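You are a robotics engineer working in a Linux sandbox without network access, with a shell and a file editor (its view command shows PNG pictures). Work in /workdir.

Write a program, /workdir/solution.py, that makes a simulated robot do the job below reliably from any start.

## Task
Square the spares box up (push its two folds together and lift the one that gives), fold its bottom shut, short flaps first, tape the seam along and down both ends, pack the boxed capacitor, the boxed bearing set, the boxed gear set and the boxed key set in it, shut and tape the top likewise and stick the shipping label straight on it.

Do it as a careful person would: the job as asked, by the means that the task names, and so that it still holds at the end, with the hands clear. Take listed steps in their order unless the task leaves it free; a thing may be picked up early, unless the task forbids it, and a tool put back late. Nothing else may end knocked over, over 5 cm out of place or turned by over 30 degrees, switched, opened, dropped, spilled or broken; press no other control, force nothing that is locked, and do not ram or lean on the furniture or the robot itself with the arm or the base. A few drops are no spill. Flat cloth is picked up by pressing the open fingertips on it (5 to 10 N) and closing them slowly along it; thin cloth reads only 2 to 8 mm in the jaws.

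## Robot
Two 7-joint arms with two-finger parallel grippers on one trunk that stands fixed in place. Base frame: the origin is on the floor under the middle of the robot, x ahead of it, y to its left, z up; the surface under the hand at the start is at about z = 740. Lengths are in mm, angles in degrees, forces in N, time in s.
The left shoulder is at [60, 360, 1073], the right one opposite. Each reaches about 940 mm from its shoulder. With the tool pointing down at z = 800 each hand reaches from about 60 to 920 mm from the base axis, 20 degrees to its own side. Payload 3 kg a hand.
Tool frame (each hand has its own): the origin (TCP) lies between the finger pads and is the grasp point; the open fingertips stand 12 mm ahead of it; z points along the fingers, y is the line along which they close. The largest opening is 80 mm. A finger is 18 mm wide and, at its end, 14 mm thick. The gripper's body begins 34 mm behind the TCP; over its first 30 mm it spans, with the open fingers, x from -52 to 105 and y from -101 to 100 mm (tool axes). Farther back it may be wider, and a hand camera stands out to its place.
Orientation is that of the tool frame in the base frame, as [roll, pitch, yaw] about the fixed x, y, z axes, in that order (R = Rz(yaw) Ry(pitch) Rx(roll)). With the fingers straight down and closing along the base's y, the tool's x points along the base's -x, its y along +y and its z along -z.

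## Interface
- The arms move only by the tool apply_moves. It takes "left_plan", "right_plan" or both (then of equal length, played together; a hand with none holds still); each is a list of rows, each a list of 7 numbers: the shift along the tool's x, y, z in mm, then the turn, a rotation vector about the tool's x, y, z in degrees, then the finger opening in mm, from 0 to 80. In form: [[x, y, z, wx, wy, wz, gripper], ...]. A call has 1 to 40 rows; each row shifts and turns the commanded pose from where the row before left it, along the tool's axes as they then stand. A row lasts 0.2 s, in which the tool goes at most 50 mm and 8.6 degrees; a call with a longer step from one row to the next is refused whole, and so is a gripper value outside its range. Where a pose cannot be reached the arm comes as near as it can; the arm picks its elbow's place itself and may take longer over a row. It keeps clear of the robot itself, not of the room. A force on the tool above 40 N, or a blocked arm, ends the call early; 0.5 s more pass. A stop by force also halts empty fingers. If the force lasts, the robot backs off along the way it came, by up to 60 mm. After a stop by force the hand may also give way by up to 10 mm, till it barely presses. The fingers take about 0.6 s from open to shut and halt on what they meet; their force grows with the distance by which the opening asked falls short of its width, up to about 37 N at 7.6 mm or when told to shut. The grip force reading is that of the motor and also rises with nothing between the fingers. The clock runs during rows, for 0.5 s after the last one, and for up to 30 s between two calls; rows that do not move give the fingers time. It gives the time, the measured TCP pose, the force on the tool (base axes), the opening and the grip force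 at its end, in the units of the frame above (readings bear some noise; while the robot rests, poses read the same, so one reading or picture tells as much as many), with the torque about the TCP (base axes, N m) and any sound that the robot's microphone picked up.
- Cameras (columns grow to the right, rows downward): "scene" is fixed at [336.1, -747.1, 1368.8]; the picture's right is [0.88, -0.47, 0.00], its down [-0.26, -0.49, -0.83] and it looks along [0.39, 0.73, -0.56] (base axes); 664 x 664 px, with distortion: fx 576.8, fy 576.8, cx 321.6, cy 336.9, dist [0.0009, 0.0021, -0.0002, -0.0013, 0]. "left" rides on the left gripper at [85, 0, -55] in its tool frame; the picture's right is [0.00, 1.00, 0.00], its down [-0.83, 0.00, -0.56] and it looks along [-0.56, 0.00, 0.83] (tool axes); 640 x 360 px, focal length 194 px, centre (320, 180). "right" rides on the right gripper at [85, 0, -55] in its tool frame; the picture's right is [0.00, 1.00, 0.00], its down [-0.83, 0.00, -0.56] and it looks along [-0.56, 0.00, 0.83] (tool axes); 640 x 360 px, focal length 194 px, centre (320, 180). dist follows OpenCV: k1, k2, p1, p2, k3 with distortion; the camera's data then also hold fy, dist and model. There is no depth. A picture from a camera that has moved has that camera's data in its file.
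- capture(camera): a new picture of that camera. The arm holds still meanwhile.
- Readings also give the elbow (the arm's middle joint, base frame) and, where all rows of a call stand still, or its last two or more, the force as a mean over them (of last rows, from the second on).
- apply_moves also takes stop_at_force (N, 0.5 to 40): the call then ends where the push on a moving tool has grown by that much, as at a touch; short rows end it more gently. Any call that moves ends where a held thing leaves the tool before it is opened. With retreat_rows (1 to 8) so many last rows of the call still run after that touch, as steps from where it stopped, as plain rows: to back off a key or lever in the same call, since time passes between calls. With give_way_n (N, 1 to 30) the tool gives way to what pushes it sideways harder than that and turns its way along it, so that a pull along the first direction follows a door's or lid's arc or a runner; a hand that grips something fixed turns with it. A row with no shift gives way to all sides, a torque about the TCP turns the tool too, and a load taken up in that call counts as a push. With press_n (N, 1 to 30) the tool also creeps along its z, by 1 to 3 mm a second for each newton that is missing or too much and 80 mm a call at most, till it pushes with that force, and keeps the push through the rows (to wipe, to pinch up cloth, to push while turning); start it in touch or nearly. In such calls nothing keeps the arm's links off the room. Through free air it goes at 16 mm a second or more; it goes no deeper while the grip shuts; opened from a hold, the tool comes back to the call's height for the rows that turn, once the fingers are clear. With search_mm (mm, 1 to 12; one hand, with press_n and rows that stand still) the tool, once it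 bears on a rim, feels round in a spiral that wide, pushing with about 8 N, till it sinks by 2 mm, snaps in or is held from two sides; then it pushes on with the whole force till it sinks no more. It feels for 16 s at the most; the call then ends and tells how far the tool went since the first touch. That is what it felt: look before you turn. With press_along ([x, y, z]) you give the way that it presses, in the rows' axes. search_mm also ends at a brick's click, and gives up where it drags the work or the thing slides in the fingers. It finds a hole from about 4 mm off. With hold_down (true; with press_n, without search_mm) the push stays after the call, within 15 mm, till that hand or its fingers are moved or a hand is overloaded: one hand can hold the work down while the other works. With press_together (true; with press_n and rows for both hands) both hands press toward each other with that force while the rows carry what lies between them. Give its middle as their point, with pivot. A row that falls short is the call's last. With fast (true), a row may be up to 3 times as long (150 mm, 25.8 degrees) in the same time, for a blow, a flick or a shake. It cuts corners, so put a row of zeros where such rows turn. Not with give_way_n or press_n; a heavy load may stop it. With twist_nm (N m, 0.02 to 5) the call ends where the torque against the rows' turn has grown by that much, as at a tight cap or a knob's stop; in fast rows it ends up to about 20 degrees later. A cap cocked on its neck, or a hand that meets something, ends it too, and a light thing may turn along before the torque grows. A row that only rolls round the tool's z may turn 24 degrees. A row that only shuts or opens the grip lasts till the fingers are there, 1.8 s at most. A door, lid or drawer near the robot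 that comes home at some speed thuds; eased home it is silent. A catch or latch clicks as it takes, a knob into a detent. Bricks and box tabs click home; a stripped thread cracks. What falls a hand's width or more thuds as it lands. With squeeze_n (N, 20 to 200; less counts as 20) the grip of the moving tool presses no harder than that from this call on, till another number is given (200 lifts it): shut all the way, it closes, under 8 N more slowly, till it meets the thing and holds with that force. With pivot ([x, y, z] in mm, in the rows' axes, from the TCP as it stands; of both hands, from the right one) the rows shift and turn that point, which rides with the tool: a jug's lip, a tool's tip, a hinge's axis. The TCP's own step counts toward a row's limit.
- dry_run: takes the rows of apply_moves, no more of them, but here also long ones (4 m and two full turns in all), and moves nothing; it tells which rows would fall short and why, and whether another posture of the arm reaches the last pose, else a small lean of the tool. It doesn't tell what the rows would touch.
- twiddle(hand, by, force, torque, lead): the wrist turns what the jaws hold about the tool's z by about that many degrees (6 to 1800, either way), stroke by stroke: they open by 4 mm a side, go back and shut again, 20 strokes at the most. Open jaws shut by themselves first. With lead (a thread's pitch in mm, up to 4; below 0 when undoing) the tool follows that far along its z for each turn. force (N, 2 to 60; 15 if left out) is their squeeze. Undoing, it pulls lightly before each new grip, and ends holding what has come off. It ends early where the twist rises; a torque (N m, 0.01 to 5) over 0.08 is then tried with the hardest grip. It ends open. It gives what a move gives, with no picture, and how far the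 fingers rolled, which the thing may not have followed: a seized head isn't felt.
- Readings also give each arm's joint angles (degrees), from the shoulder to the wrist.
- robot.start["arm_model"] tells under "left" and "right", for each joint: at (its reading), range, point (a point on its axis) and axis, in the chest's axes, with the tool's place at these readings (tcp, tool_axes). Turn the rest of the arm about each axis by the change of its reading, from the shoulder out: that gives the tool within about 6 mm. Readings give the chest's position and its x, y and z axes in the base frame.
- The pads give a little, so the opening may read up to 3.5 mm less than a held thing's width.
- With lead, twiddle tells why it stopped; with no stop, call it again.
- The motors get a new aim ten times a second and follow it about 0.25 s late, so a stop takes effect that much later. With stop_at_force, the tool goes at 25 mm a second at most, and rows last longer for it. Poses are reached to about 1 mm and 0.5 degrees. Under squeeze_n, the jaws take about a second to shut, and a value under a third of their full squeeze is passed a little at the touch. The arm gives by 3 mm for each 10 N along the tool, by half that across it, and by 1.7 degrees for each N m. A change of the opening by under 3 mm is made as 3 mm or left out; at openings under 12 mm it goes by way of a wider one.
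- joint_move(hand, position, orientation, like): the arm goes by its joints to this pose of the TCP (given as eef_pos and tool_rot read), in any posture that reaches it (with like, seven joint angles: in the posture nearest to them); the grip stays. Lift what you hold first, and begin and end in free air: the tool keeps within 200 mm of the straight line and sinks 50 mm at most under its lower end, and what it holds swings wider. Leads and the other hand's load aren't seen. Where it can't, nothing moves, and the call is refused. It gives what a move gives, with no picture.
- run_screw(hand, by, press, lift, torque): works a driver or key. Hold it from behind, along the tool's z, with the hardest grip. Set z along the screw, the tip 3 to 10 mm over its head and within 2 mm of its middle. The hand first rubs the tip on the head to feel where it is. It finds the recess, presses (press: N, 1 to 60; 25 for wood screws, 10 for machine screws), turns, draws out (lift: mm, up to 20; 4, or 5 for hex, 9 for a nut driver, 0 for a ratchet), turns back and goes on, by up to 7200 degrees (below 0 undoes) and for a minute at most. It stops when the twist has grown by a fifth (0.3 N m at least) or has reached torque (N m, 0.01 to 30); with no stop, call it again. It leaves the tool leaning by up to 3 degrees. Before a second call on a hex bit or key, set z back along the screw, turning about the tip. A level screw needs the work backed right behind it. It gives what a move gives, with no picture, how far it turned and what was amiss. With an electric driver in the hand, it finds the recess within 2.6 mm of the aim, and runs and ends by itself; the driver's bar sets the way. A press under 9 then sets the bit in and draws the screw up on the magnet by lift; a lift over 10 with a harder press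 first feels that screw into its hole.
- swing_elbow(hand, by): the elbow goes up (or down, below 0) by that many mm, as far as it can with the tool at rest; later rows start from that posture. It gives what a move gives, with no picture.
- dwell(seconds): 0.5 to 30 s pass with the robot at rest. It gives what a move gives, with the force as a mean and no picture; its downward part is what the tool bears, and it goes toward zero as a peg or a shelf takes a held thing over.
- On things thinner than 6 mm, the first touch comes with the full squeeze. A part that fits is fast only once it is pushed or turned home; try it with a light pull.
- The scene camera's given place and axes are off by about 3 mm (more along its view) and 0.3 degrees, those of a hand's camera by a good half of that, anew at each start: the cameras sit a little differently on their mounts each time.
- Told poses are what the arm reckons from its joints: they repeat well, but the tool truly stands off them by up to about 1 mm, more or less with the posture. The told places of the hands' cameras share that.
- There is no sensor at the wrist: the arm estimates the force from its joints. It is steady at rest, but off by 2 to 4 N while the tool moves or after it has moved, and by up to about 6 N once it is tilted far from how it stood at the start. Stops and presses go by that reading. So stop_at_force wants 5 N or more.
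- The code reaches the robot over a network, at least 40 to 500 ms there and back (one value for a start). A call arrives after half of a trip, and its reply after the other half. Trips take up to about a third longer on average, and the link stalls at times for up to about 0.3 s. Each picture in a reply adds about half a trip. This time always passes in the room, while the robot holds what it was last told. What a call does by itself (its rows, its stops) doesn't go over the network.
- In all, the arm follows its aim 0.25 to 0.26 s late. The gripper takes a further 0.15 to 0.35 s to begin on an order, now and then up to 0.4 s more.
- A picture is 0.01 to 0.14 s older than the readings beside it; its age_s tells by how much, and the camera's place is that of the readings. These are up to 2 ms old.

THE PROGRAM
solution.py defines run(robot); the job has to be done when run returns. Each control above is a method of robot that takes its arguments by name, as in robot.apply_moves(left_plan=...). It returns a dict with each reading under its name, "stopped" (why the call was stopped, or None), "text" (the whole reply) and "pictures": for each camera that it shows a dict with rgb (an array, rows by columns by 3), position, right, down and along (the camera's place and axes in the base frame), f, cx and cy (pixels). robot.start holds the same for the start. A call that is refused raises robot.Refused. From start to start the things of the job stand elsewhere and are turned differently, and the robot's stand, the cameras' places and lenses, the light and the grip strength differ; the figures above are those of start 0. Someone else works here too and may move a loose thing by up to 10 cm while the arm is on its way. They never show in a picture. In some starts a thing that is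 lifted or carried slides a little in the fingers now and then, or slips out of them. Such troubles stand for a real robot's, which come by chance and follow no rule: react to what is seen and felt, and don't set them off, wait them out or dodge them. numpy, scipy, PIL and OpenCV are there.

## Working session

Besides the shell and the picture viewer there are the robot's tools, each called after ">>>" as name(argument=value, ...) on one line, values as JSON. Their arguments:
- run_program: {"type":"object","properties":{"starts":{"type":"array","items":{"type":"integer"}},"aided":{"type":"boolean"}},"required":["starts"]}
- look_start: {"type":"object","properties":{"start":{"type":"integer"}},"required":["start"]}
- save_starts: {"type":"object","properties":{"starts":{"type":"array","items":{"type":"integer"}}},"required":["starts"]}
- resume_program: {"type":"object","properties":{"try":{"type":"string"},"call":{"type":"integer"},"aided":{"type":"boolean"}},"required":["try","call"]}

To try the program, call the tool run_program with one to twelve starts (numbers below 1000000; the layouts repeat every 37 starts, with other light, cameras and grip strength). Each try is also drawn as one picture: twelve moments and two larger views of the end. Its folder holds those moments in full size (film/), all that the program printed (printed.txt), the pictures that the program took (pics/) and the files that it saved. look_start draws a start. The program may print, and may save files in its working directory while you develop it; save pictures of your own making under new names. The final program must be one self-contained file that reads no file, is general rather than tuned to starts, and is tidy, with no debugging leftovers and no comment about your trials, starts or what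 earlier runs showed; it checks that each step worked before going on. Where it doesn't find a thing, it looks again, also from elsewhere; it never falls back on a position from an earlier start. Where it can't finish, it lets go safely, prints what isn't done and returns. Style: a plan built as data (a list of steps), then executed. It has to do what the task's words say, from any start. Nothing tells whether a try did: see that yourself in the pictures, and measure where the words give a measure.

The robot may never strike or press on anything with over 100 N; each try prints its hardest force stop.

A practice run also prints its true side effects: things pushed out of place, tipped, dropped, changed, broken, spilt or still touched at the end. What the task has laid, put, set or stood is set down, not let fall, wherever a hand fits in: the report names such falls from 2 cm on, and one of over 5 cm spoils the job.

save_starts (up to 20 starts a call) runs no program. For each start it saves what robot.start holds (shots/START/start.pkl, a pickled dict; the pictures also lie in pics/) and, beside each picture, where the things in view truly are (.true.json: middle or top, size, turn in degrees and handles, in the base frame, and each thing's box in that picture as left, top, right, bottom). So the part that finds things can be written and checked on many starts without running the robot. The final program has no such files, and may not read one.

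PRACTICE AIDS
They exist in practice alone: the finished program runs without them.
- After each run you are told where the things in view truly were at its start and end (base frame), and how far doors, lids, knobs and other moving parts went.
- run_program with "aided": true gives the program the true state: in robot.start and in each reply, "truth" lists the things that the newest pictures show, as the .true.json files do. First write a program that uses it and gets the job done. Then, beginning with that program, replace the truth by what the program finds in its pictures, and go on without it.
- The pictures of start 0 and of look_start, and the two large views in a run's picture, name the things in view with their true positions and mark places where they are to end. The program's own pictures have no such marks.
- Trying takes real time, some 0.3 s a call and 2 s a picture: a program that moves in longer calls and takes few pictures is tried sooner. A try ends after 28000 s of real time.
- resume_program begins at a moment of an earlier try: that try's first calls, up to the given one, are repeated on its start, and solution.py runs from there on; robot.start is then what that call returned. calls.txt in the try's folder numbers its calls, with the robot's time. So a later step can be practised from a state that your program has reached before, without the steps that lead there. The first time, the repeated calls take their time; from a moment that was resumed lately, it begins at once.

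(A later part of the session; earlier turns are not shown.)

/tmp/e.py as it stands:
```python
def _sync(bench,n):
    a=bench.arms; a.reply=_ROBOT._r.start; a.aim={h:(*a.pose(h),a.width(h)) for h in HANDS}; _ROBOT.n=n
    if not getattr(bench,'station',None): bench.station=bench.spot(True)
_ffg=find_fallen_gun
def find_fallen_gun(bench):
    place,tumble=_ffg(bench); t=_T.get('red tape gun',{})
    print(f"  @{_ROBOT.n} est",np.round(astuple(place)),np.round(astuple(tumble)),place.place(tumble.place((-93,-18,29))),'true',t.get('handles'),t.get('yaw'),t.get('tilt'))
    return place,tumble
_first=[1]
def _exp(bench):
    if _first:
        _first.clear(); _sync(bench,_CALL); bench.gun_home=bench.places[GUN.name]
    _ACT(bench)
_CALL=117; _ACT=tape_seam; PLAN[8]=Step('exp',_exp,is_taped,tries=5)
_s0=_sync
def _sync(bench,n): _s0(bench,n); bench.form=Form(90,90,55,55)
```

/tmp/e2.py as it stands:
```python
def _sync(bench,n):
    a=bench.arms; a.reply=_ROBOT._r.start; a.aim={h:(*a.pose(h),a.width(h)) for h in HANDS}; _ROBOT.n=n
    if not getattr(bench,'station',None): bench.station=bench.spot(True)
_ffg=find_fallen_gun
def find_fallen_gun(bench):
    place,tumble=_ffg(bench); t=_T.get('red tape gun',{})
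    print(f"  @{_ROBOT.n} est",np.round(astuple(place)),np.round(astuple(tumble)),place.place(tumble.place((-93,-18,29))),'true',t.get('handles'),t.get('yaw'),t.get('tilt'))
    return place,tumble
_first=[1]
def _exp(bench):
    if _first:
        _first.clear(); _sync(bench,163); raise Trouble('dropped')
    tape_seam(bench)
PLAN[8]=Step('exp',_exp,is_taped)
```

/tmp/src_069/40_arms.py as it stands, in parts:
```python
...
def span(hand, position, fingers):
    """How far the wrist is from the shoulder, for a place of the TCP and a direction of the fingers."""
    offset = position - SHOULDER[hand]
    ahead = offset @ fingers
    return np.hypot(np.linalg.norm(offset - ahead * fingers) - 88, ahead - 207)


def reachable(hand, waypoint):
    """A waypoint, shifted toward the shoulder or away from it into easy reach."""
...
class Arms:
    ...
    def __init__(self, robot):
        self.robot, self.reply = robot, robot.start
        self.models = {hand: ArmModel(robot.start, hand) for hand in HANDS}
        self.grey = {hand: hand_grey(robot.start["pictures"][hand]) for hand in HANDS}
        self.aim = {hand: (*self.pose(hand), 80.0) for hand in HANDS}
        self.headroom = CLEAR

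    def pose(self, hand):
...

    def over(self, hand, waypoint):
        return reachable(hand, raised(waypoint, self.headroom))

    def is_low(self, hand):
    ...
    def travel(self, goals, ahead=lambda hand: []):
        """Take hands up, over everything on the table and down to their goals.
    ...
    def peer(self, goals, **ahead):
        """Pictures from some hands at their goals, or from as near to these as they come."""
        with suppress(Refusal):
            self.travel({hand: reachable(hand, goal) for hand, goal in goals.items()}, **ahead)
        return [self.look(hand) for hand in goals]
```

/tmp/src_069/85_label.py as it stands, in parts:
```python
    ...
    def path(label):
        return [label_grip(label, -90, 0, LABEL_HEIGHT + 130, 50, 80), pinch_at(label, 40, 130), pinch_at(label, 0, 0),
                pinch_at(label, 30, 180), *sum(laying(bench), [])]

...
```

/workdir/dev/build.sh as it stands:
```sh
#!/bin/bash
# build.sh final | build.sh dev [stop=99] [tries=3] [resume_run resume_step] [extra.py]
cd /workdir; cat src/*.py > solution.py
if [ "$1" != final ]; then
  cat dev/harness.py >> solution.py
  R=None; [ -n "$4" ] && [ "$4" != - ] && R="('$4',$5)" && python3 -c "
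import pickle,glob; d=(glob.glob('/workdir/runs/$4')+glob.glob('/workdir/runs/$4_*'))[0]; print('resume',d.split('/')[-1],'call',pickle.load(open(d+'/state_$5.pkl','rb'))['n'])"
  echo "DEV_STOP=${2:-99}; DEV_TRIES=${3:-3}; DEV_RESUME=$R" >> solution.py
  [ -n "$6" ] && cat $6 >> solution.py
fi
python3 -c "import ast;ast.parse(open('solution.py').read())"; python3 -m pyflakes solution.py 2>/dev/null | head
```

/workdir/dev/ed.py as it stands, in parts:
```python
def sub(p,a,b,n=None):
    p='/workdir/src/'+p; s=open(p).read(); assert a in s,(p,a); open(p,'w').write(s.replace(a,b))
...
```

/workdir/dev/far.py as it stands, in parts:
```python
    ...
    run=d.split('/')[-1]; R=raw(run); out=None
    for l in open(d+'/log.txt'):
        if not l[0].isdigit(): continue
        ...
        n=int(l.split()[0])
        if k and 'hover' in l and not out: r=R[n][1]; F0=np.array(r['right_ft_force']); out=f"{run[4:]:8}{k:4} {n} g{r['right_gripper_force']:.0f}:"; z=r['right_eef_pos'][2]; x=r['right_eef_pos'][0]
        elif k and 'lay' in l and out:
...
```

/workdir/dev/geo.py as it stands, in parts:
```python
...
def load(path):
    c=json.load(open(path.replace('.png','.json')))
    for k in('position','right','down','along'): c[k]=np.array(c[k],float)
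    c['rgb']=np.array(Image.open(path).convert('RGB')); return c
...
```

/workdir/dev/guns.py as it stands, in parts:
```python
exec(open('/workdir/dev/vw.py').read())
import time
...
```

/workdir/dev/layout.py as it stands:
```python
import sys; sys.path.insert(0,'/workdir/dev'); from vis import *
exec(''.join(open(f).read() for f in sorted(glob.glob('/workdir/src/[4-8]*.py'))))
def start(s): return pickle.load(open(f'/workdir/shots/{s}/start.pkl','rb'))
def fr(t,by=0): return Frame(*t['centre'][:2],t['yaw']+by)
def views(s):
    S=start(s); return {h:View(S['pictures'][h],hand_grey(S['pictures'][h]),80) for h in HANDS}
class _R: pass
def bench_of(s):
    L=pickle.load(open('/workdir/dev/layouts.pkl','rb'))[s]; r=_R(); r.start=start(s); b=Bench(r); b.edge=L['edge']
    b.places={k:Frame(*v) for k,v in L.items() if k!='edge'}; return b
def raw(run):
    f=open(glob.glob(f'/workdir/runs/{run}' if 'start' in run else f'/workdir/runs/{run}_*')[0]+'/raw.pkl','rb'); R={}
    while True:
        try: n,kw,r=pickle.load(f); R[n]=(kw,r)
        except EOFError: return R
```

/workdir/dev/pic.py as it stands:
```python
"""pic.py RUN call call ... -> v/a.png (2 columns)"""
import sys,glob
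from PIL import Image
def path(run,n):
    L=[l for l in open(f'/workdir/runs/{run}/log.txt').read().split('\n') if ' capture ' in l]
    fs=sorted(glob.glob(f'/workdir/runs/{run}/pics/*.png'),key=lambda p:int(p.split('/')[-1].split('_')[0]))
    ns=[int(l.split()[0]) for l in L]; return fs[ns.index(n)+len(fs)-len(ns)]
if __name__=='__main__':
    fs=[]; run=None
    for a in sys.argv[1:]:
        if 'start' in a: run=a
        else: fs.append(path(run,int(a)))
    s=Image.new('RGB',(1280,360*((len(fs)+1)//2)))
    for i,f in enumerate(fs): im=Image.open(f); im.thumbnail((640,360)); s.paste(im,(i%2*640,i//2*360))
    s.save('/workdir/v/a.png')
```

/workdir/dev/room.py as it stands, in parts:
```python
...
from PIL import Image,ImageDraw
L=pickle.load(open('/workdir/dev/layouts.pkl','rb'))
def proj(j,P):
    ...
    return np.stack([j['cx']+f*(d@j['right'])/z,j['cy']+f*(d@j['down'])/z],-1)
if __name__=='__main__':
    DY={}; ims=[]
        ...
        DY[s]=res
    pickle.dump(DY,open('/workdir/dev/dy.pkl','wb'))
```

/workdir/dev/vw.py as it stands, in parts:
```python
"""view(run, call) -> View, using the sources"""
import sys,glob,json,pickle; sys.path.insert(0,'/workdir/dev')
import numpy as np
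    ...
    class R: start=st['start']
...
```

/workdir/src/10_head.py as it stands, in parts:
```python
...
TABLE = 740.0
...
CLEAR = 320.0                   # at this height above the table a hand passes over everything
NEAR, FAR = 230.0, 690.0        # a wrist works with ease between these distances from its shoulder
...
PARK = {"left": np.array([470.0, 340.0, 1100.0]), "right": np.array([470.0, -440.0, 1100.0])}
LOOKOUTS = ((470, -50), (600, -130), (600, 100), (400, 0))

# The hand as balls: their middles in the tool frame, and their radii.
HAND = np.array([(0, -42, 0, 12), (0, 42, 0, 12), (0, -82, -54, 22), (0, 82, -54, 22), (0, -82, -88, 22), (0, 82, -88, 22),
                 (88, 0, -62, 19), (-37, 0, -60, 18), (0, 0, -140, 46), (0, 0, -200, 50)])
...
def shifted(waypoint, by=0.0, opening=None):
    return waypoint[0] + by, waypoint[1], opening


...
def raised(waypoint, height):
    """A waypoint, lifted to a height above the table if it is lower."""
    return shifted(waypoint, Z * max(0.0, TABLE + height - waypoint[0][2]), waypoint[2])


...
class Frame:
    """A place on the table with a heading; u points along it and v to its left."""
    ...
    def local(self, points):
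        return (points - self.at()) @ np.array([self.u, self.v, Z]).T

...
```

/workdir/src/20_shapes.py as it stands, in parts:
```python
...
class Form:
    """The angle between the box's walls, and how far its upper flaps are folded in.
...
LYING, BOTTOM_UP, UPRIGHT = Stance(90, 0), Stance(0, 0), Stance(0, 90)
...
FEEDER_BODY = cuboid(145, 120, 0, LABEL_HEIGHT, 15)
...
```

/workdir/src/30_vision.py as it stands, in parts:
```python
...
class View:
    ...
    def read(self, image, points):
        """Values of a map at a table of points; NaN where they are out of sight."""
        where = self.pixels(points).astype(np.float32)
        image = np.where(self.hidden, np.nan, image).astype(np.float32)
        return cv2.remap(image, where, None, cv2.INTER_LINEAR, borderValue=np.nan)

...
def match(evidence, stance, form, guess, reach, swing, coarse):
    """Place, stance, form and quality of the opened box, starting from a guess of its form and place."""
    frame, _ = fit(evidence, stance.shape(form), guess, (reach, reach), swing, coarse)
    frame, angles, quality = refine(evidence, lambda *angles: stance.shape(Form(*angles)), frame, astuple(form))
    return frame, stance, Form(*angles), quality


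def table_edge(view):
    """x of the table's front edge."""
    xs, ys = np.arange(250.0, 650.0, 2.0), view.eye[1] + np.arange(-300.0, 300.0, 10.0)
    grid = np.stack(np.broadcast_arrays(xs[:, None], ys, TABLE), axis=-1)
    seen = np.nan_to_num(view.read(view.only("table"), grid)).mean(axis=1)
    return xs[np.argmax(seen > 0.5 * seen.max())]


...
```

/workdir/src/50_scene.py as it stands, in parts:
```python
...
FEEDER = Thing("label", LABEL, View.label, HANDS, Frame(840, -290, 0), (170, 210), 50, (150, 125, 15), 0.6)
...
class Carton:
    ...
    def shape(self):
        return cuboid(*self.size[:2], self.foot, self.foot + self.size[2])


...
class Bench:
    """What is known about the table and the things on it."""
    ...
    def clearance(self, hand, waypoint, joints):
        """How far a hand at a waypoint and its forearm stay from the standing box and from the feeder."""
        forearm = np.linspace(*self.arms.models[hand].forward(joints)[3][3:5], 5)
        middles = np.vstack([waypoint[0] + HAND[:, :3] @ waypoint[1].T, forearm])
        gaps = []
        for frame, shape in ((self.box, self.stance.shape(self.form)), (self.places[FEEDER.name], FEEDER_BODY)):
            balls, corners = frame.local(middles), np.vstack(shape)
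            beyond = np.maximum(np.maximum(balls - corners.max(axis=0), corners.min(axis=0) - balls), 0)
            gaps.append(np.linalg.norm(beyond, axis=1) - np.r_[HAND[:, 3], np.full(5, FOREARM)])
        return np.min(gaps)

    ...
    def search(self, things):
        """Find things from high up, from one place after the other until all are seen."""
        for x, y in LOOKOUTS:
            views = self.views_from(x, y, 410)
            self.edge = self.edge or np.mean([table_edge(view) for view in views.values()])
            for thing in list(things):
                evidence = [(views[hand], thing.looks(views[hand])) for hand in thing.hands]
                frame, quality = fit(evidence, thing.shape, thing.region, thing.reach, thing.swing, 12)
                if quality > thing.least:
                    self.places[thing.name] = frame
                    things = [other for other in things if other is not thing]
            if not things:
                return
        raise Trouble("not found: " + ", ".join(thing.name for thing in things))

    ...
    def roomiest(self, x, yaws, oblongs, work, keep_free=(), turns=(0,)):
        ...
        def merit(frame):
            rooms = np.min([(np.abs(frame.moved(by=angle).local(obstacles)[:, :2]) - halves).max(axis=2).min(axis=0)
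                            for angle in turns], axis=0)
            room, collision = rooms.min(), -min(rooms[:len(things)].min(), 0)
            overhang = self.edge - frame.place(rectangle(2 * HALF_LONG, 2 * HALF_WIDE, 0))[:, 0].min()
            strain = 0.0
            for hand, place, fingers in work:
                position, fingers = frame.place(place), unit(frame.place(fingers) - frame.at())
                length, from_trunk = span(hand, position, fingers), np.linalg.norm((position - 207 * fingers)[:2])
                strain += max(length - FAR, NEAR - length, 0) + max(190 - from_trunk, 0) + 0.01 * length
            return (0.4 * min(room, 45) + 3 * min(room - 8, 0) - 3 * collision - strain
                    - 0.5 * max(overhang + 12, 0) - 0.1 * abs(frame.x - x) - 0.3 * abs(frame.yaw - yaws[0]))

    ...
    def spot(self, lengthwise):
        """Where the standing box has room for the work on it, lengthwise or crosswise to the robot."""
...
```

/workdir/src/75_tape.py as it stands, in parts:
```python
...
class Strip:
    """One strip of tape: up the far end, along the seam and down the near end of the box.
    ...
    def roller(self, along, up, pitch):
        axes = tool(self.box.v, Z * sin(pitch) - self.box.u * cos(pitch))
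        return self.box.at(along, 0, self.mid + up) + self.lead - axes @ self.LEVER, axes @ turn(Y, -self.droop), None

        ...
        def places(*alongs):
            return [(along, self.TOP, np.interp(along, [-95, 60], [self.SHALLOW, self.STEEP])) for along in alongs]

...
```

```bash
cd /workdir && cat > dev/shelf.py <<'E'
import sys,glob,pickle,re; sys.path.insert(0,'/workdir/dev')
exec(open('/workdir/dev/vw.py').read())
L=pickle.load(open('/workdir/dev/layouts.pkl','rb')); DY=pickle.load(open('/workdir/dev/dy.pkl','rb'))
def yl(s): (a,l),(b,r)=DY[s]; return l if a>b else r+1250
def gap(s,p,A):
    B=p+HAND[:,:3]@A.T; B=np.vstack([B,p-260*A[:,2]]); rad=np.r_[HAND[:,3],45]
    lo,hi=np.array([L[s]['edge']+505,-2000,1075]),np.array([2000,yl(s)-880,1260])
    return (np.linalg.norm(np.maximum(np.maximum(lo-B,B-hi),0),axis=1)-rad).min()
if __name__=='__main__':
  res=[]
  for d in sorted(sum([glob.glob(f'/workdir/runs/{r}_*') for r in sys.argv[1:]],[])):
    run=d.split('/')[-1]; R=raw(run); s=int(run.split('start')[1])%37; names={}
    for l in open(d+'/log.txt'):
        m=re.match(r'(\d+) t\S+ \S+ (\S+)',l)
        if m: names[int(m[1])]=re.sub(r':\d+','',m[2])
    out=[]
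    for n,(kw,r) in R.items():
        if 'right_eef_pos' not in r: continue
        p=np.array(r['right_eef_pos']); A=Rotation.from_euler('xyz',r['right_tool_rot'],degrees=True).as_matrix()
        out.append((round(gap(s,p,A)),n,np.round(p).astype(int).tolist(),names.get(n)))
    res.append((min(out),run,round(L[s]['edge']),yl(s)))
  for r in sorted(res)[:16]: print(r)
E
ls runs | cut -d_ -f1 | uniq -c | awk '$1>5{printf "%s:%s ",$2,$1}'; python3 dev/shelf.py $(ls runs | cut -d_ -f1 | uniq -c | awk '$1>5 && $2>"058"{printf "%s ",$2}') 078
```

```text
051:6 057:8 066:8 067:12 069:12 075:12 ((-1, 102, [836, -208, 1055], 'roll<bring_gun<tape_seam'), '066_start13', 335, 485)
((0, 117, [836, -217, 1057], 'roll<bring_gun<tape_seam'), '067_start13', 335, 485)
((9, 103, [857, -173, 1054], 'roll<bring_gun<tape_seam'), '075_start71', 385, 485)
((11, 102, [841, -130, 1055], 'roll<bring_gun<tape_seam'), '067_start9', 385, 460)
((15, 105, [854, -173, 1053], 'roll<bring_gun<tape_seam'), '069_start34', 385, 485)
((39, 181, [857, -259, 1066], 'swing<travel<drag_gun'), '078_start56', 435, 585)
((43, 372, [811, -95, 1070], 'bring_gun<tape_seam<outcome'), '067_start23', 335, 440)
((44, 109, [855, -156, 1055], 'roll<bring_gun<tape_seam'), '075_start73', 385, 440)
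((52, 103, [850, -159, 1057], 'roll<bring_gun<tape_seam'), '069_start36', 385, 440)
((54, 121, [813, -30, 1055], 'roll<bring_gun<tape_seam'), '066_start8', 385, 535)
((57, 102, [869, -174, 1054], 'roll<bring_gun<tape_seam'), '069_start22', 435, 430)
((61, 102, [858, -158, 1055], 'roll<bring_gun<tape_seam'), '069_start27', 435, 465)
((66, 102, [855, -156, 1054], 'roll<bring_gun<tape_seam'), '075_start64', 435, 465)
((71, 103, [862, -154, 1055], 'roll<bring_gun<tape_seam'), '075_start59', 435, 430)
((78, 103, [867, -179, 1055], 'roll<bring_gun<tape_seam'), '067_start22', 435, 430)
((83, 105, [813, -15, 1054], 'roll<bring_gun<tape_seam'), '069_start19', 435, 585)
```

```bash
cd /workdir && cat > /tmp/st.py <<'E'
import sys; sys.argv=['x']; 
src=open('/workdir/dev/shelf.py').read().split("if __name__")[0]; exec(src)
from layout import start as _st
class _R: pass
def bench_of(s):
    r=_R(); r.start=_st(s); b=Bench(r); b.edge=L[s]['edge']; b.places={k:Frame(*v) for k,v in L[s].items() if k!='edge'}; return b
for s in sorted(range(37),key=lambda s:L[s]['edge']):
    b=bench_of(s); b.form=Form(90,90,55,55); line=f"{s:2d} e{b.edge:.0f} yl{yl(s)}"
    for stance in (BOTTOM_UP,UPRIGHT):
        b.stance=stance; b.box=b.spot(True); st=Strip(b)
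        P=[st.roller(150,105,92),st.roller(143,25,100),st.roller(st.END+4,st.TOP+7,100)]
        W=[(st.aside[0]+(P[0][0]-st.aside[0])*t,P[0][1]) for t in (.6,.8,.9)]+P
        near=st.roller(-st.END-12,13,st.flat)
        line+=f" | {np.round(astuple(b.box)).astype(int)} gap {min(gap(s,w[0],w[1]) for w in W):.0f} near {span('right',near[0],near[1][:,2]):.0f} far {span('right',P[1][0],P[1][1][:,2]):.0f}"
    print(line)
print([np.round(b.box.local(p[0])) for p in P])
E
grep -n "^BOTTOM_UP\|^UPRIGHT\|^LYING\|LYING" src/20_shapes.py; python3 /tmp/st.py
```

```text
106:LYING, BOTTOM_UP, UPRIGHT = Stance(90, 0), Stance(0, 0), Stance(0, 90)
13 e335 yl485 | [ 635 -150  -15] gap 11 near 219 far 636 | [620 -90   0] gap 1 near 253 far 687
23 e335 yl440 | [ 650 -105  -15] gap 24 near 255 far 651 | [620 -75   0] gap 27 near 257 far 688
 0 e385 yl455 | [620 -90 -15] gap 98 near 241 far 622 | [590 -15   0] gap 118 near 258 far 668
 3 e385 yl495 | [605 -75 -15] gap 103 near 240 far 608 | [590   0   0] gap 106 near 266 far 672
 4 e385 yl520 | [620 -45   0] gap 42 near 247 far 687 | [590  60   0] gap 122 near 305 far 688
 5 e385 yl595 | [515  15 -10] gap 168 near 247 far 557 | [575 120 -10] gap 163 near 378 far 654
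 8 e385 yl535 | [605 -30   0] gap 53 near 241 far 675 | [590  75  -5] gap 141 near 328 far 672
 9 e385 yl460 | [ 635 -135    0] gap 13 near 237 far 694 | [590 -45 -10] gap 135 near 255 far 623
15 e385 yl645 | [545  15  -5] gap 112 near 239 far 606 | [545 150   0] gap 148 near 352 far 681
18 e385 yl440 | [ 590 -210    0] gap 50 near 201 far 651 | [ 620 -105    0] gap 59 near 250 far 686
21 e385 yl480 | [ 635 -165    0] gap 8 near 237 far 694 | [620 -90   0] gap 50 near 253 far 687
26 e385 yl520 | [515  30  -5] gap 179 near 238 far 582 | [530  30   0] gap 163 near 247 far 622
34 e385 yl485 | [ 650 -150   -5] gap 12 near 237 far 690 | [605 -60  -5] gap 88 near 249 far 656
36 e385 yl440 | [ 650 -120  -10] gap 44 near 241 far 671 | [575   0   0] gap 142 near 256 far 657
16 e435 yl515 | [605 -30   0] gap 105 near 241 far 675 | [560  60   0] gap 195 near 287 far 660
19 e435 yl585 | [605 -15   0] gap 87 near 249 far 678 | [590  60   0] gap 140 near 305 far 688
20 e435 yl480 | [620 -45   0] gap 105 near 247 far 687 | [590  60   0] gap 182 near 305 far 688
22 e435 yl430 | [ 650 -135   -5] gap 70 near 240 far 690 | [590 -30   0] gap 166 near 250 far 666
24 e435 yl580 | [590   0   0] gap 106 near 246 far 666 | [560 135   0] gap 200 near 346 far 688
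25 e435 yl490 | [620 -90 -15] gap 131 near 241 far 622 | [590  15   0] gap 160 near 275 far 675
27 e435 yl465 | [ 650 -135   -5] gap 64 near 240 far 690 | [605 -45   0] gap 132 near 256 far 678
32 e435 yl490 | [ 635 -105  -15] gap 110 near 243 far 636 | [590  15   0] gap 160 near 275 far 675
 1 e485 yl625 | [610 -30   0] gap 127 near 245 far 680 | [610  75  -5] gap 175 near 340 far 691
 2 e485 yl425 | [ 640 -165    0] gap 103 near 242 far 699 | [610 -60   0] gap 184 near 254 far 680
 6 e485 yl535 | [625 -75   0] gap 115 near 240 far 688 | [610 -15   0] gap 158 near 273 far 688
 7 e485 yl580 | [610   0   0] gap 134 near 261 far 686 | [610 135 -15] gap 251 near 429 far 671
10 e485 yl565 | [610 -30   0] gap 132 near 245 far 680 | [610 -15   0] gap 149 near 273 far 688
11 e485 yl545 | [625 -75 -10] gap 139 near 242 far 649 | [610 -15   0] gap 154 near 273 far 688
12 e485 yl545 | [610   0   0] gap 145 near 261 far 686 | [610 -15   0] gap 154 near 273 far 688
14 e485 yl440 | [610 -30   0] gap 185 near 245 far 680 | [ 625 -120    0] gap 140 near 252 far 690
28 e485 yl530 | [625 -60   0] gap 118 near 245 far 690 | [610 -15   0] gap 159 near 273 far 688
29 e485 yl545 | [625 -75   0] gap 115 near 240 far 688 | [610 -15   0] gap 154 near 273 far 688
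30 e485 yl535 | [610 -45   0] gap 134 near 238 far 677 | [610  45  -5] gap 197 near 318 far 682
33 e485 yl425 | [ 625 -210    0] gap 115 near 234 far 686 | [ 625 -150    0] gap 136 near 250 far 689
35 e485 yl485 | [ 640 -150    0] gap 100 near 241 far 699 | [610 -60   0] gap 159 near 254 far 680
17 e535 yl545 | [ 660 -105  -10] gap 128 near 256 far 682 | [675   0 -15] gap 188 near 356 far 693
31 e535 yl430 | [ 660 -150  -10] gap 173 near 240 far 681 | [675 -75 -15] gap 215 near 309 far 683
[array([190.,   0., 328.]), array([206.,  -0., 241.]), array([193.,  -0., 289.])]
```

```bash
cd /workdir && cp -r src /tmp/src_078 && PYTHONPATH=dev python3 - <<'E'
from ed import sub
sub('10_head.py','''LOOKOUTS = ((470, -50), (600, -130), (600, 100), (400, 0))
''','''LOOKOUTS = ((470, -50), (600, -130), (600, 100), (400, 0))
SHELF = np.array([(505, -900, 335), (800, -250, 520)])      # room kept for the low shelf, from the table's front edge
''')
sub('40_arms.py','''        self.headroom = CLEAR
''','''        self.headroom, self.rear = CLEAR, np.inf
''')
sub('40_arms.py','''    def over(self, hand, waypoint):
        return reachable(hand, raised(waypoint, self.headroom))
''','''    def within(self, hand, waypoint):
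        """A waypoint, shifted into easy reach. High up on the right it also leaves the hand room to turn before the shelf."""
        waypoint = reachable(hand, waypoint)
        x, y, z = waypoint[0]
        return shifted(waypoint, X * min(self.rear - 135 - x, 0) if y < -100 and z > TABLE + 305 else 0, waypoint[2])

    def over(self, hand, waypoint):
        return self.within(hand, raised(waypoint, self.headroom))
''')
sub('40_arms.py','self.travel({hand: reachable(hand, goal) for hand, goal in goals.items()}, **ahead)','self.travel({hand: self.within(hand, goal) for hand, goal in goals.items()}, **ahead)')
sub('50_scene.py','''            self.edge = self.edge or np.mean([table_edge(view) for view in views.values()])
''','''            self.edge = self.edge or np.mean([table_edge(view) for view in views.values()])
            self.arms.rear = self.edge + SHELF[0, 0]
''')
sub('50_scene.py','''stay from the standing box and from the feeder."""''','''stay from the standing box, the feeder and the shelf."""''')
sub('50_scene.py','''        for frame, shape in ((self.box, self.stance.shape(self.form)), (self.places[FEEDER.name], FEEDER_BODY)):
''','''        for frame, shape in ((self.box, self.stance.shape(self.form)), (self.places[FEEDER.name], FEEDER_BODY),
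                             (Frame(self.edge, 0, 0), SHELF)):
''')
sub('50_scene.py','''                length, from_trunk = span(hand, position, fingers), np.linalg.norm((position - 207 * fingers)[:2])
                strain += max(length - FAR, NEAR - length, 0) + max(190 - from_trunk, 0) + 0.01 * length
''','''                length, wrist = span(hand, position, fingers), (position - 207 * fingers)[:2]
                strain += (max(length - FAR, NEAR - length, 0) + max(190 - np.linalg.norm(wrist), 0) + 0.01 * length
                           + 0.5 * max(wrist[0] + 80 - self.arms.rear, 0) * (wrist[1] < SHELF[1, 1]))
''')
E
sed -i "s/b.edge=L\[s\]\['edge'\];/b.edge=L[s]['edge']; b.arms.rear=b.edge+505;/" /tmp/st.py; python3 /tmp/st.py | head -15; grep -n "bench\|arms" dev/harness.py | head -30
```

```text
13 e335 yl485 | [ 635 -150  -15] gap 11 near 219 far 636 | [590 -60 -15] gap 93 near 259 far 601
23 e335 yl440 | [620 -90 -15] gap 56 near 241 far 622 | [605 -90 -15] gap 84 near 249 far 613
 0 e385 yl455 | [620 -90 -15] gap 98 near 241 far 622 | [590 -15   0] gap 118 near 258 far 668
 3 e385 yl495 | [605 -75 -15] gap 103 near 240 far 608 | [590   0   0] gap 106 near 266 far 672
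 4 e385 yl520 | [605 -30   0] gap 62 near 241 far 675 | [590  60   0] gap 122 near 305 far 688
 5 e385 yl595 | [515  15 -10] gap 168 near 247 far 557 | [575 120 -10] gap 163 near 378 far 654
 8 e385 yl535 | [605 -30   0] gap 53 near 241 far 675 | [590  75  -5] gap 141 near 328 far 672
 9 e385 yl460 | [500  60   0] gap 226 near 238 far 598 | [590 -45 -10] gap 135 near 255 far 623
15 e385 yl645 | [545  15  -5] gap 112 near 239 far 606 | [545 150   0] gap 148 near 352 far 681
18 e385 yl440 | [ 590 -210    0] gap 50 near 201 far 651 | [ 635 -120   -5] gap 54 near 252 far 681
21 e385 yl480 | [ 620 -165    0] gap 22 near 222 far 679 | [620 -75  -5] gap 70 near 254 far 669
26 e385 yl520 | [515  30  -5] gap 179 near 238 far 582 | [530  30   0] gap 163 near 247 far 622
34 e385 yl485 | [ 650 -135  -15] gap 45 near 239 far 651 | [605 -60  -5] gap 88 near 249 far 656
36 e385 yl440 | [ 650 -120  -15] gap 66 near 246 far 651 | [575   0   0] gap 142 near 256 far 657
16 e435 yl515 | [605 -30   0] gap 105 near 241 far 675 | [560  60   0] gap 195 near 287 far 660
35:def _truth(bench):
37:    if not t or bench.box is None: return ''
39:    c=Frame(*t['centre'][:2],a); s=-1 if bench.stance==UPRIGHT else 1
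40:    c=c.moved(76.75*cos(cor),0 if bench.stance==LYING else s*76.75*sin(cor)); e='top' if bench.stance==UPRIGHT else 'bottom'
41:    return f"e{np.array([bench.box.x-c.x,bench.box.y-c.y,wrap(bench.box.yaw-a,180)])} {np.round(astuple(bench.form)).astype(int)}/{cor} {[g(f'{w} {e} flap') for w in('left','right','front','back')]}".replace('  ',' ').replace(', ',' ')
52:        _ROBOT=_Proxy(robot,st['n'],st['start']); bench=Bench(_ROBOT); bench.arms.aim=st['aim']; bench.arms.reply=st['reply']
54:        bench.__dict__.update(back(st['bench']))
55:        for k,v in st.get('sets',{}).items(): setattr(bench,k,{p for p in PARTS if p.name in v})
56:        if 'form' not in st['bench']: bench.stance,bench.form=BOTTOM_UP,Form(90,65)
58:        _ROBOT=_Proxy(robot,0,robot.start); bench=Bench(_ROBOT)
61:      with suppress(Exception): _pk.dump(dict(n=_ROBOT.n,start=dict(_ROBOT.start),aim=bench.arms.aim,reply=dict(bench.arms.reply),bench=flat({k:v for k,v in bench.__dict__.items() if k not in("arms","views","neighbours","handled","stowed")}),sets={k:[p.name for p in getattr(bench,k)] for k in("handled","stowed")}),open(f'state_{i}.pkl','wb'))
67:        ok=attempt(bench,replace(step,tries=min(step.tries,DEV_TRIES)))
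68:        L=f'{i}@{n0} {step.name[:14]} t{_ROBOT.t:.0f} '+_truth(bench); open('steps.txt','a').write(L+'\n')
```

```bash
cd /workdir && sed -i "s/        bench.__dict__.update(back(st\['bench'\]))/        bench.__dict__.update(back(st['bench'])); bench.arms.rear=(bench.edge or np.inf)+505/" dev/harness.py && sed -e 's/_CALL=117/_CALL=167/' -e 's/bench.form=Form(90,90,55,55)/bench.form=Form(90,90,55,55); bench.box=Frame(514.5,135.4,1.1)/' /tmp/e.py > /tmp/e2.py && dev/build.sh dev 10 3 075_start56 8 /tmp/e2.py; sed -n 164,170p runs/078_start56/calls.txt
```

```text
resume 075_start56 call 93
164 376.3 s apply_moves
165 378.1 s apply_moves
166 379.1 s apply_moves
167 380.3 s apply_moves
168 383.3 s apply_moves
169 383.4 s capture
170 383.6 s capture
```

>>> resume_program(try="078_start56", call=167, aided=true)

```text
start 56: the program ran to its end; ended at 845 s after 196 calls; force stops 0; side effects: none; picture: runs/079_start56/film.png
truly, at the start (base frame, mm): spares box middle [604.0, -53.0, 742.0], turned -108.0 degrees; boxed capacitor middle [739.0, 405.0, 767.0], turned 145.0 degrees; spares box inside top [562.0, -39.0, 818.0], turned -108.0 degrees; boxed bearing set middle [656.0, 464.0, 766.0], turned 150.0 degrees; boxed gear set middle [681.0, 318.0, 769.0], turned 140.0 degrees; boxed key set middle [593.0, 368.0, 765.0], turned 156.0 degrees; shipping label middle [837.0, -269.0, 815.0], turned -90.0 degrees; picking board middle [668.0, 386.0, 746.0], turned 148.0 degrees; spares box back wall middle [558.0, -196.0, 751.0], turned to 178.0 degrees (shut 90.0, open 0.0); spares box back top flap middle [643.0, -223.0, 751.0], turned to 0.0 degrees (shut 90.0, open 0.0); spares box right wall middle [548.0, -229.0, 744.0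], turned to 2.0 degrees (shut 90.0, open 0.0); spares box right top flap middle [629.0, -255.0, 744.0], turned to -0.0 degrees (shut 90.0, open 0.0); spares box front top flap middle [689.0, -80.0, 742.0], turned to 0.0 degrees (shut 90.0, open 0.0); spares box back bottom flap middle [474.0, -169.0, 751.0], turned to 0.0 degrees (shut 90.0, open 0.0); spares box left wall middle [615.0, -19.0, 748.0], turned to 2.0 degrees (shut 90.0, open 0.0); spares box left top flap middle [696.0, -45.0, 748.0], turned to 0.0 degrees (shut 90.0, open 0.0)
truly, at the end (base frame, mm): spares box middle [599.0, -91.0, 866.0], turned -4.0 degrees; boxed capacitor middle [739.0, 405.0, 767.0], turned 145.0 degrees; spares box inside top [605.0, -15.0, 911.0], turned -4.0 degrees; boxed bearing set middle [656.0, 464.0, 766.0], turned 150.0 degrees; boxed gear set middle [681.0, 318.0, 769.0], turned 140.0 degrees; boxed key set middle [593.0, 368.0, 765.0], turned 156.0 degrees; shipping label middle [837.0, -269.0, 815.0], turned -91.0 degrees; red tape gun middle [598.0, -442.0, 769.0], turned -23.0 degrees; spares box back wall middle [611.0, 62.0, 866.0], turned to 90.4 degrees (shut 90.0, open 0.0); spares box back bottom flap middle [608.0, 24.0, 917.0], turned to 90.3 degrees (shut 90.0, open 0.0); spares box left bottom flap middle [532.0, -10.0, 913.0], turned to 90.0 degrees (shut 90.0, open 0.0); picking board middle [668.0, 386.0, 746.0], turned 148.0 degrees; spares box left wall middle [494.0, -7.0, 866.0], turned to 89.6 degrees (shut 90.0, open 0.0); spares box front bottom flap middle [602.0, -53.0, 917.0], turned to 90.1 degrees (shut 90.0, open 0.0)
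truly, parts that move: spares box back wall turns from 90 (shut) to 0 (open) degrees: 178 at the start, 90.2 to 178 on the way, 90.4 at the end; spares box back top flap turns from 90 (shut) to 0 (open) degrees: 0 at the start, 0 to 0.9 on the way, 0.9 at the end; spares box right wall turns from 90 (shut) to 0 (open) degrees: 2 at the start, 2 to 89.8 on the way, 89.6 at the end; spares box right top flap turns from 90 (shut) to 0 (open) degrees: -0 at the start, -1 to -0 on the way, -1 at the end; spares box front top flap turns from 90 (shut) to 0 (open) degrees: 0 at the start, 0 to 1.6 on the way, 1.1 at the end; spares box back bottom flap turns from 90 (shut) to 0 (open) degrees: 0 at the start, 0 to 90.3 on the way, 90.3 at the end; spares box left wall turns from 90 (shut) to 0 (open) degrees: 2 at the start, 2 to 89.8 on the way, 89.6 at the end; spares box left top flap turns from 90 (shut) to 0 (open) degrees: 0 at the start, 0 to 0 on the way, 0 at the end
  @178 est [ 889. -114.  130.] [181.   1.  -1.] [ 952.1 -229.6  770.7] true None None None
  @193 est [761. -86. 153.] [181.  -3.   2.] [ 863.8 -168.7  763.3] true [[869.0, -170.0, 761.0]] 153.0 176
  @208 est [ 677. -173.  181.] [187.  -6.  -0.] [ 806.1 -198.2  762.7] true [[808.0, -198.0, 761.0]] -180.0 176
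  @221 est [ 605. -272.  201.] [181.  -3.  -0.] [ 735.1 -250.   761.6] true [[739.0, -257.0, 761.0]] -161.0 176
  @233 est [ 599. -391.  238.] [183.  -6.   0.] [ 690.2 -296.3  761.2] true [[691.0, -297.0, 761.0]] -123.0 176
   refused joint_move it found no way there; nothing moved
   refused joint_move it found no way there; nothing moved
  @255 est [ 625. -398.   44.] [-92.  47.  -0.] [ 576.9 -445.   907.6] true [[577.0, -448.0, 908.0]] 41.0 90
  @273 est [ 634. -445.  -23.] [0 0 6] [ 504.5 -419.2  769. ] true [[505.0, -422.0, 769.0]] -23.0 0
end 9@361 put the tape g t845 e[ 0.2 1. -0.3] [90 90 82 88]/89.6 [90 90 90 90]
```

```bash
cd /workdir && dev/build.sh dev 99 5 && (GF=20 OMP_NUM_THREADS=1 python3 dev/mock.py > /tmp/m20.txt 2>&1 & OMP_NUM_THREADS=1 python3 dev/mock.py > /tmp/m.txt 2>&1; wait); tail -12 /tmp/m.txt | cut -c1-220; echo; tail -12 /tmp/m20.txt | cut -c1-220; wc -l /tmp/m.txt
```

```text
board 1 l:open_box n1 0@21
body 2 l:swing<travel n2 60@23 83@3
clear 12 grip n3 -8@14 1@14 12@33
feeder 10 r:turn_over n1 3@13
gun 1 r:open_box hand n3 0@13 3@18 5@34
gun 10 r:turn_over hand n1 8@18
joint 8 r:near_end<tape_seam q4 n1 4@18
shelf 8 r:bring_gun<tape_seam n4 -4@13 11@9 11@21 17@34
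shelf 21 r:bring_gun<tape_seam n1 -2@13
stretch 12 l:take<take_part n1 5@14
stretch 24 l:lay_label<stick_label n1 5@31

body 2 l:swing<travel n2 60@23 83@3
clear 12 grip n3 -8@14 1@14 12@33
feeder 10 r:turn_over n1 3@13
gun 1 r:open_box hand n3 0@13 3@18 5@34
gun 10 r:turn_over hand n1 8@18
joint 8 r:near_end<tape_seam q4 n3 0@18 4@0 4@13
joint 8 r:near_end<tape_seam q5 n2 1@5 1@9
joint 21 r:near_end<tape_seam q5 n1 2@7
shelf 8 r:bring_gun<tape_seam n2 -4@13 11@21
shelf 21 r:bring_gun<tape_seam n1 3@13
stretch 12 l:take<take_part n1 5@14
stretch 24 l:lay_label<stick_label n1 5@31
11 /tmp/m.txt
```

```bash
cd /workdir && grep -n "edge\|shelf" dev/mock.py | cut -c1-260
```

```text
64:            o=b.edge-335; hgt=S[:,2]-740; ok=hgt-S[:,3]<265
66:            s.note('shelf',boxdist(S,Frame(1045+o,-795+30+(b.places['label'].y+345+b.places['tape gun'].y+488)/2,0),(400,800),350,510),W)
125:LIM=dict(crowd=-0.01,slide=0,clear=15,table=5,elbow=-40,miss=-3,joint=5,stretch=8,body=90,arms=5,handle=25,feeder=12,board=1,gun=8,leaflet=20,shelf=20)
```

```bash
cd /workdir && sed -n 88,135p dev/mock.py | cut -c1-240
```

```text
class _V:
    eye=np.zeros(3); warmth=0
    def __getattr__(s,n): return lambda *a,**k:None
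    def read(s,im,p): r=np.zeros(np.shape(p)[:-1]); r[:,:2]=1; return r
Arms.look=lambda s,h:_V()
fit=lambda ev,shape,guess,*a,**k:(guess,1.0); refine=lambda ev,sh,fr,*a,**k:(fr,(),1.0); slot_side=lambda *a:1; blobs=lambda *a:[]
match=lambda ev,st,form,guess,*a:(guess,st,form,0.9+1e-4*(form.corner+form.short+form.left+form.right)+0.03*(st!=B.stance))
check_pinch=lambda *a:None; Bench.holds=lambda s,h:h in s.loads; Bench.search=lambda s,t:s.views_from(470,-50,410)
FLAT,TRAY,GUN,FEEDER=[replace(t,looks=lambda v:None) for t in(FLAT,TRAY,GUN,FEEDER)]
def _lay(s,places,normal,push,give): s.lead=s.lead-normal*(s.lead@normal+7); s.roll(*places,step=6)
Strip.lay=lambda s,*a:(_lay(s,*a),setattr(s,'started',True)); handle_pixels=lambda a:80
_ow=open_wide
def open_wide(b,stray=None):
    b.arms.robot.note('slide',-1,'slide'); _ow(b,stray); b.form=replace(b.form,left=-35,right=-35)
_pg=part_grip
def part_grip(b,*a):
    r=_pg(b,*a); b.arms.robot.note('clear',r[1],'grip'); return r
_crowding=crowding
def one(s,last=99):
    global B
    T=truth(s); R=Fake(start(s)); b=B=R.b=bench_of(s); b.arms=Arms(R)
    t=T.get('spares box'); 
    if not t: return None
    b.places['flat box']=Frame(*t['centre'][:2],t['yaw']).moved(76.75)
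    Bench.find_part=lambda s,v,part,least:(Carton(part.size,12),Frame(*T['boxed '+part.name]['centre'][:2],T['boxed '+part.name]['yaw']))
    global crowding
    def crowding(bench,grip,c=_crowding):
        r=c(bench,grip)
        if sys._getframe(1).f_code.co_name=='take_part': R.note('crowd',-r,'take')
        return r
    spots={}
    for i,st in enumerate(PLAN[:last]):
        R.step=R.i=i
        st.action(b,*st.arguments); st.check(b,*st.arguments); spots[i]=b.box
        if i==11: b.form=replace(b.form,left=-35,right=-35)
        if i==16: b.form=Form()
    return R,spots
LIM=dict(crowd=-0.01,slide=0,clear=15,table=5,elbow=-40,miss=-3,joint=5,stretch=8,body=90,arms=5,handle=25,feeder=12,board=1,gun=8,leaflet=20,shelf=20)
if __name__=='__main__':
    from multiprocessing import Pool
    def job(s):
        import time; t=time.time(); r=one(s)
        if len(sys.argv)>1: print(s,r[0].swings,r[0].rows,round(time.time()-t))
        return s,r and (r[0].rec,{i:astuple(p) for i,p in r[1].items() if p},r[0].rows)
    ss=[int(a) for a in sys.argv[1:]] or range(37)
    with Pool(2) as p: res=dict(p.map(job,ss,1))
    pickle.dump(res,open('/tmp/mock.pkl','wb')); G=defaultdict(list)
    for s,r in res.items():
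```

```bash
cd /workdir && sed -i 's/b=B=R.b=bench_of(s); b.arms=Arms(R)$/b=B=R.b=bench_of(s); b.arms=Arms(R); b.arms.rear=b.edge+505/' dev/mock.py && OMP_NUM_THREADS=1 python3 dev/mock.py | cut -c1-200; cp -r src /tmp/src_080
```

```text
board 1 l:open_box n1 0@21
body 2 l:swing<travel n2 60@23 83@3
clear 12 grip n3 -8@14 1@14 12@33
feeder 10 r:turn_over n1 3@13
gun 1 r:open_box hand n3 0@13 3@18 5@34
gun 10 r:turn_over hand n1 8@18
joint 8 r:near_end<tape_seam q4 n1 4@18
shelf 8 r:bring_gun<tape_seam n1 -4@13
stretch 12 l:take<take_part n1 5@14
stretch 24 l:lay_label<stick_label n1 5@31
```

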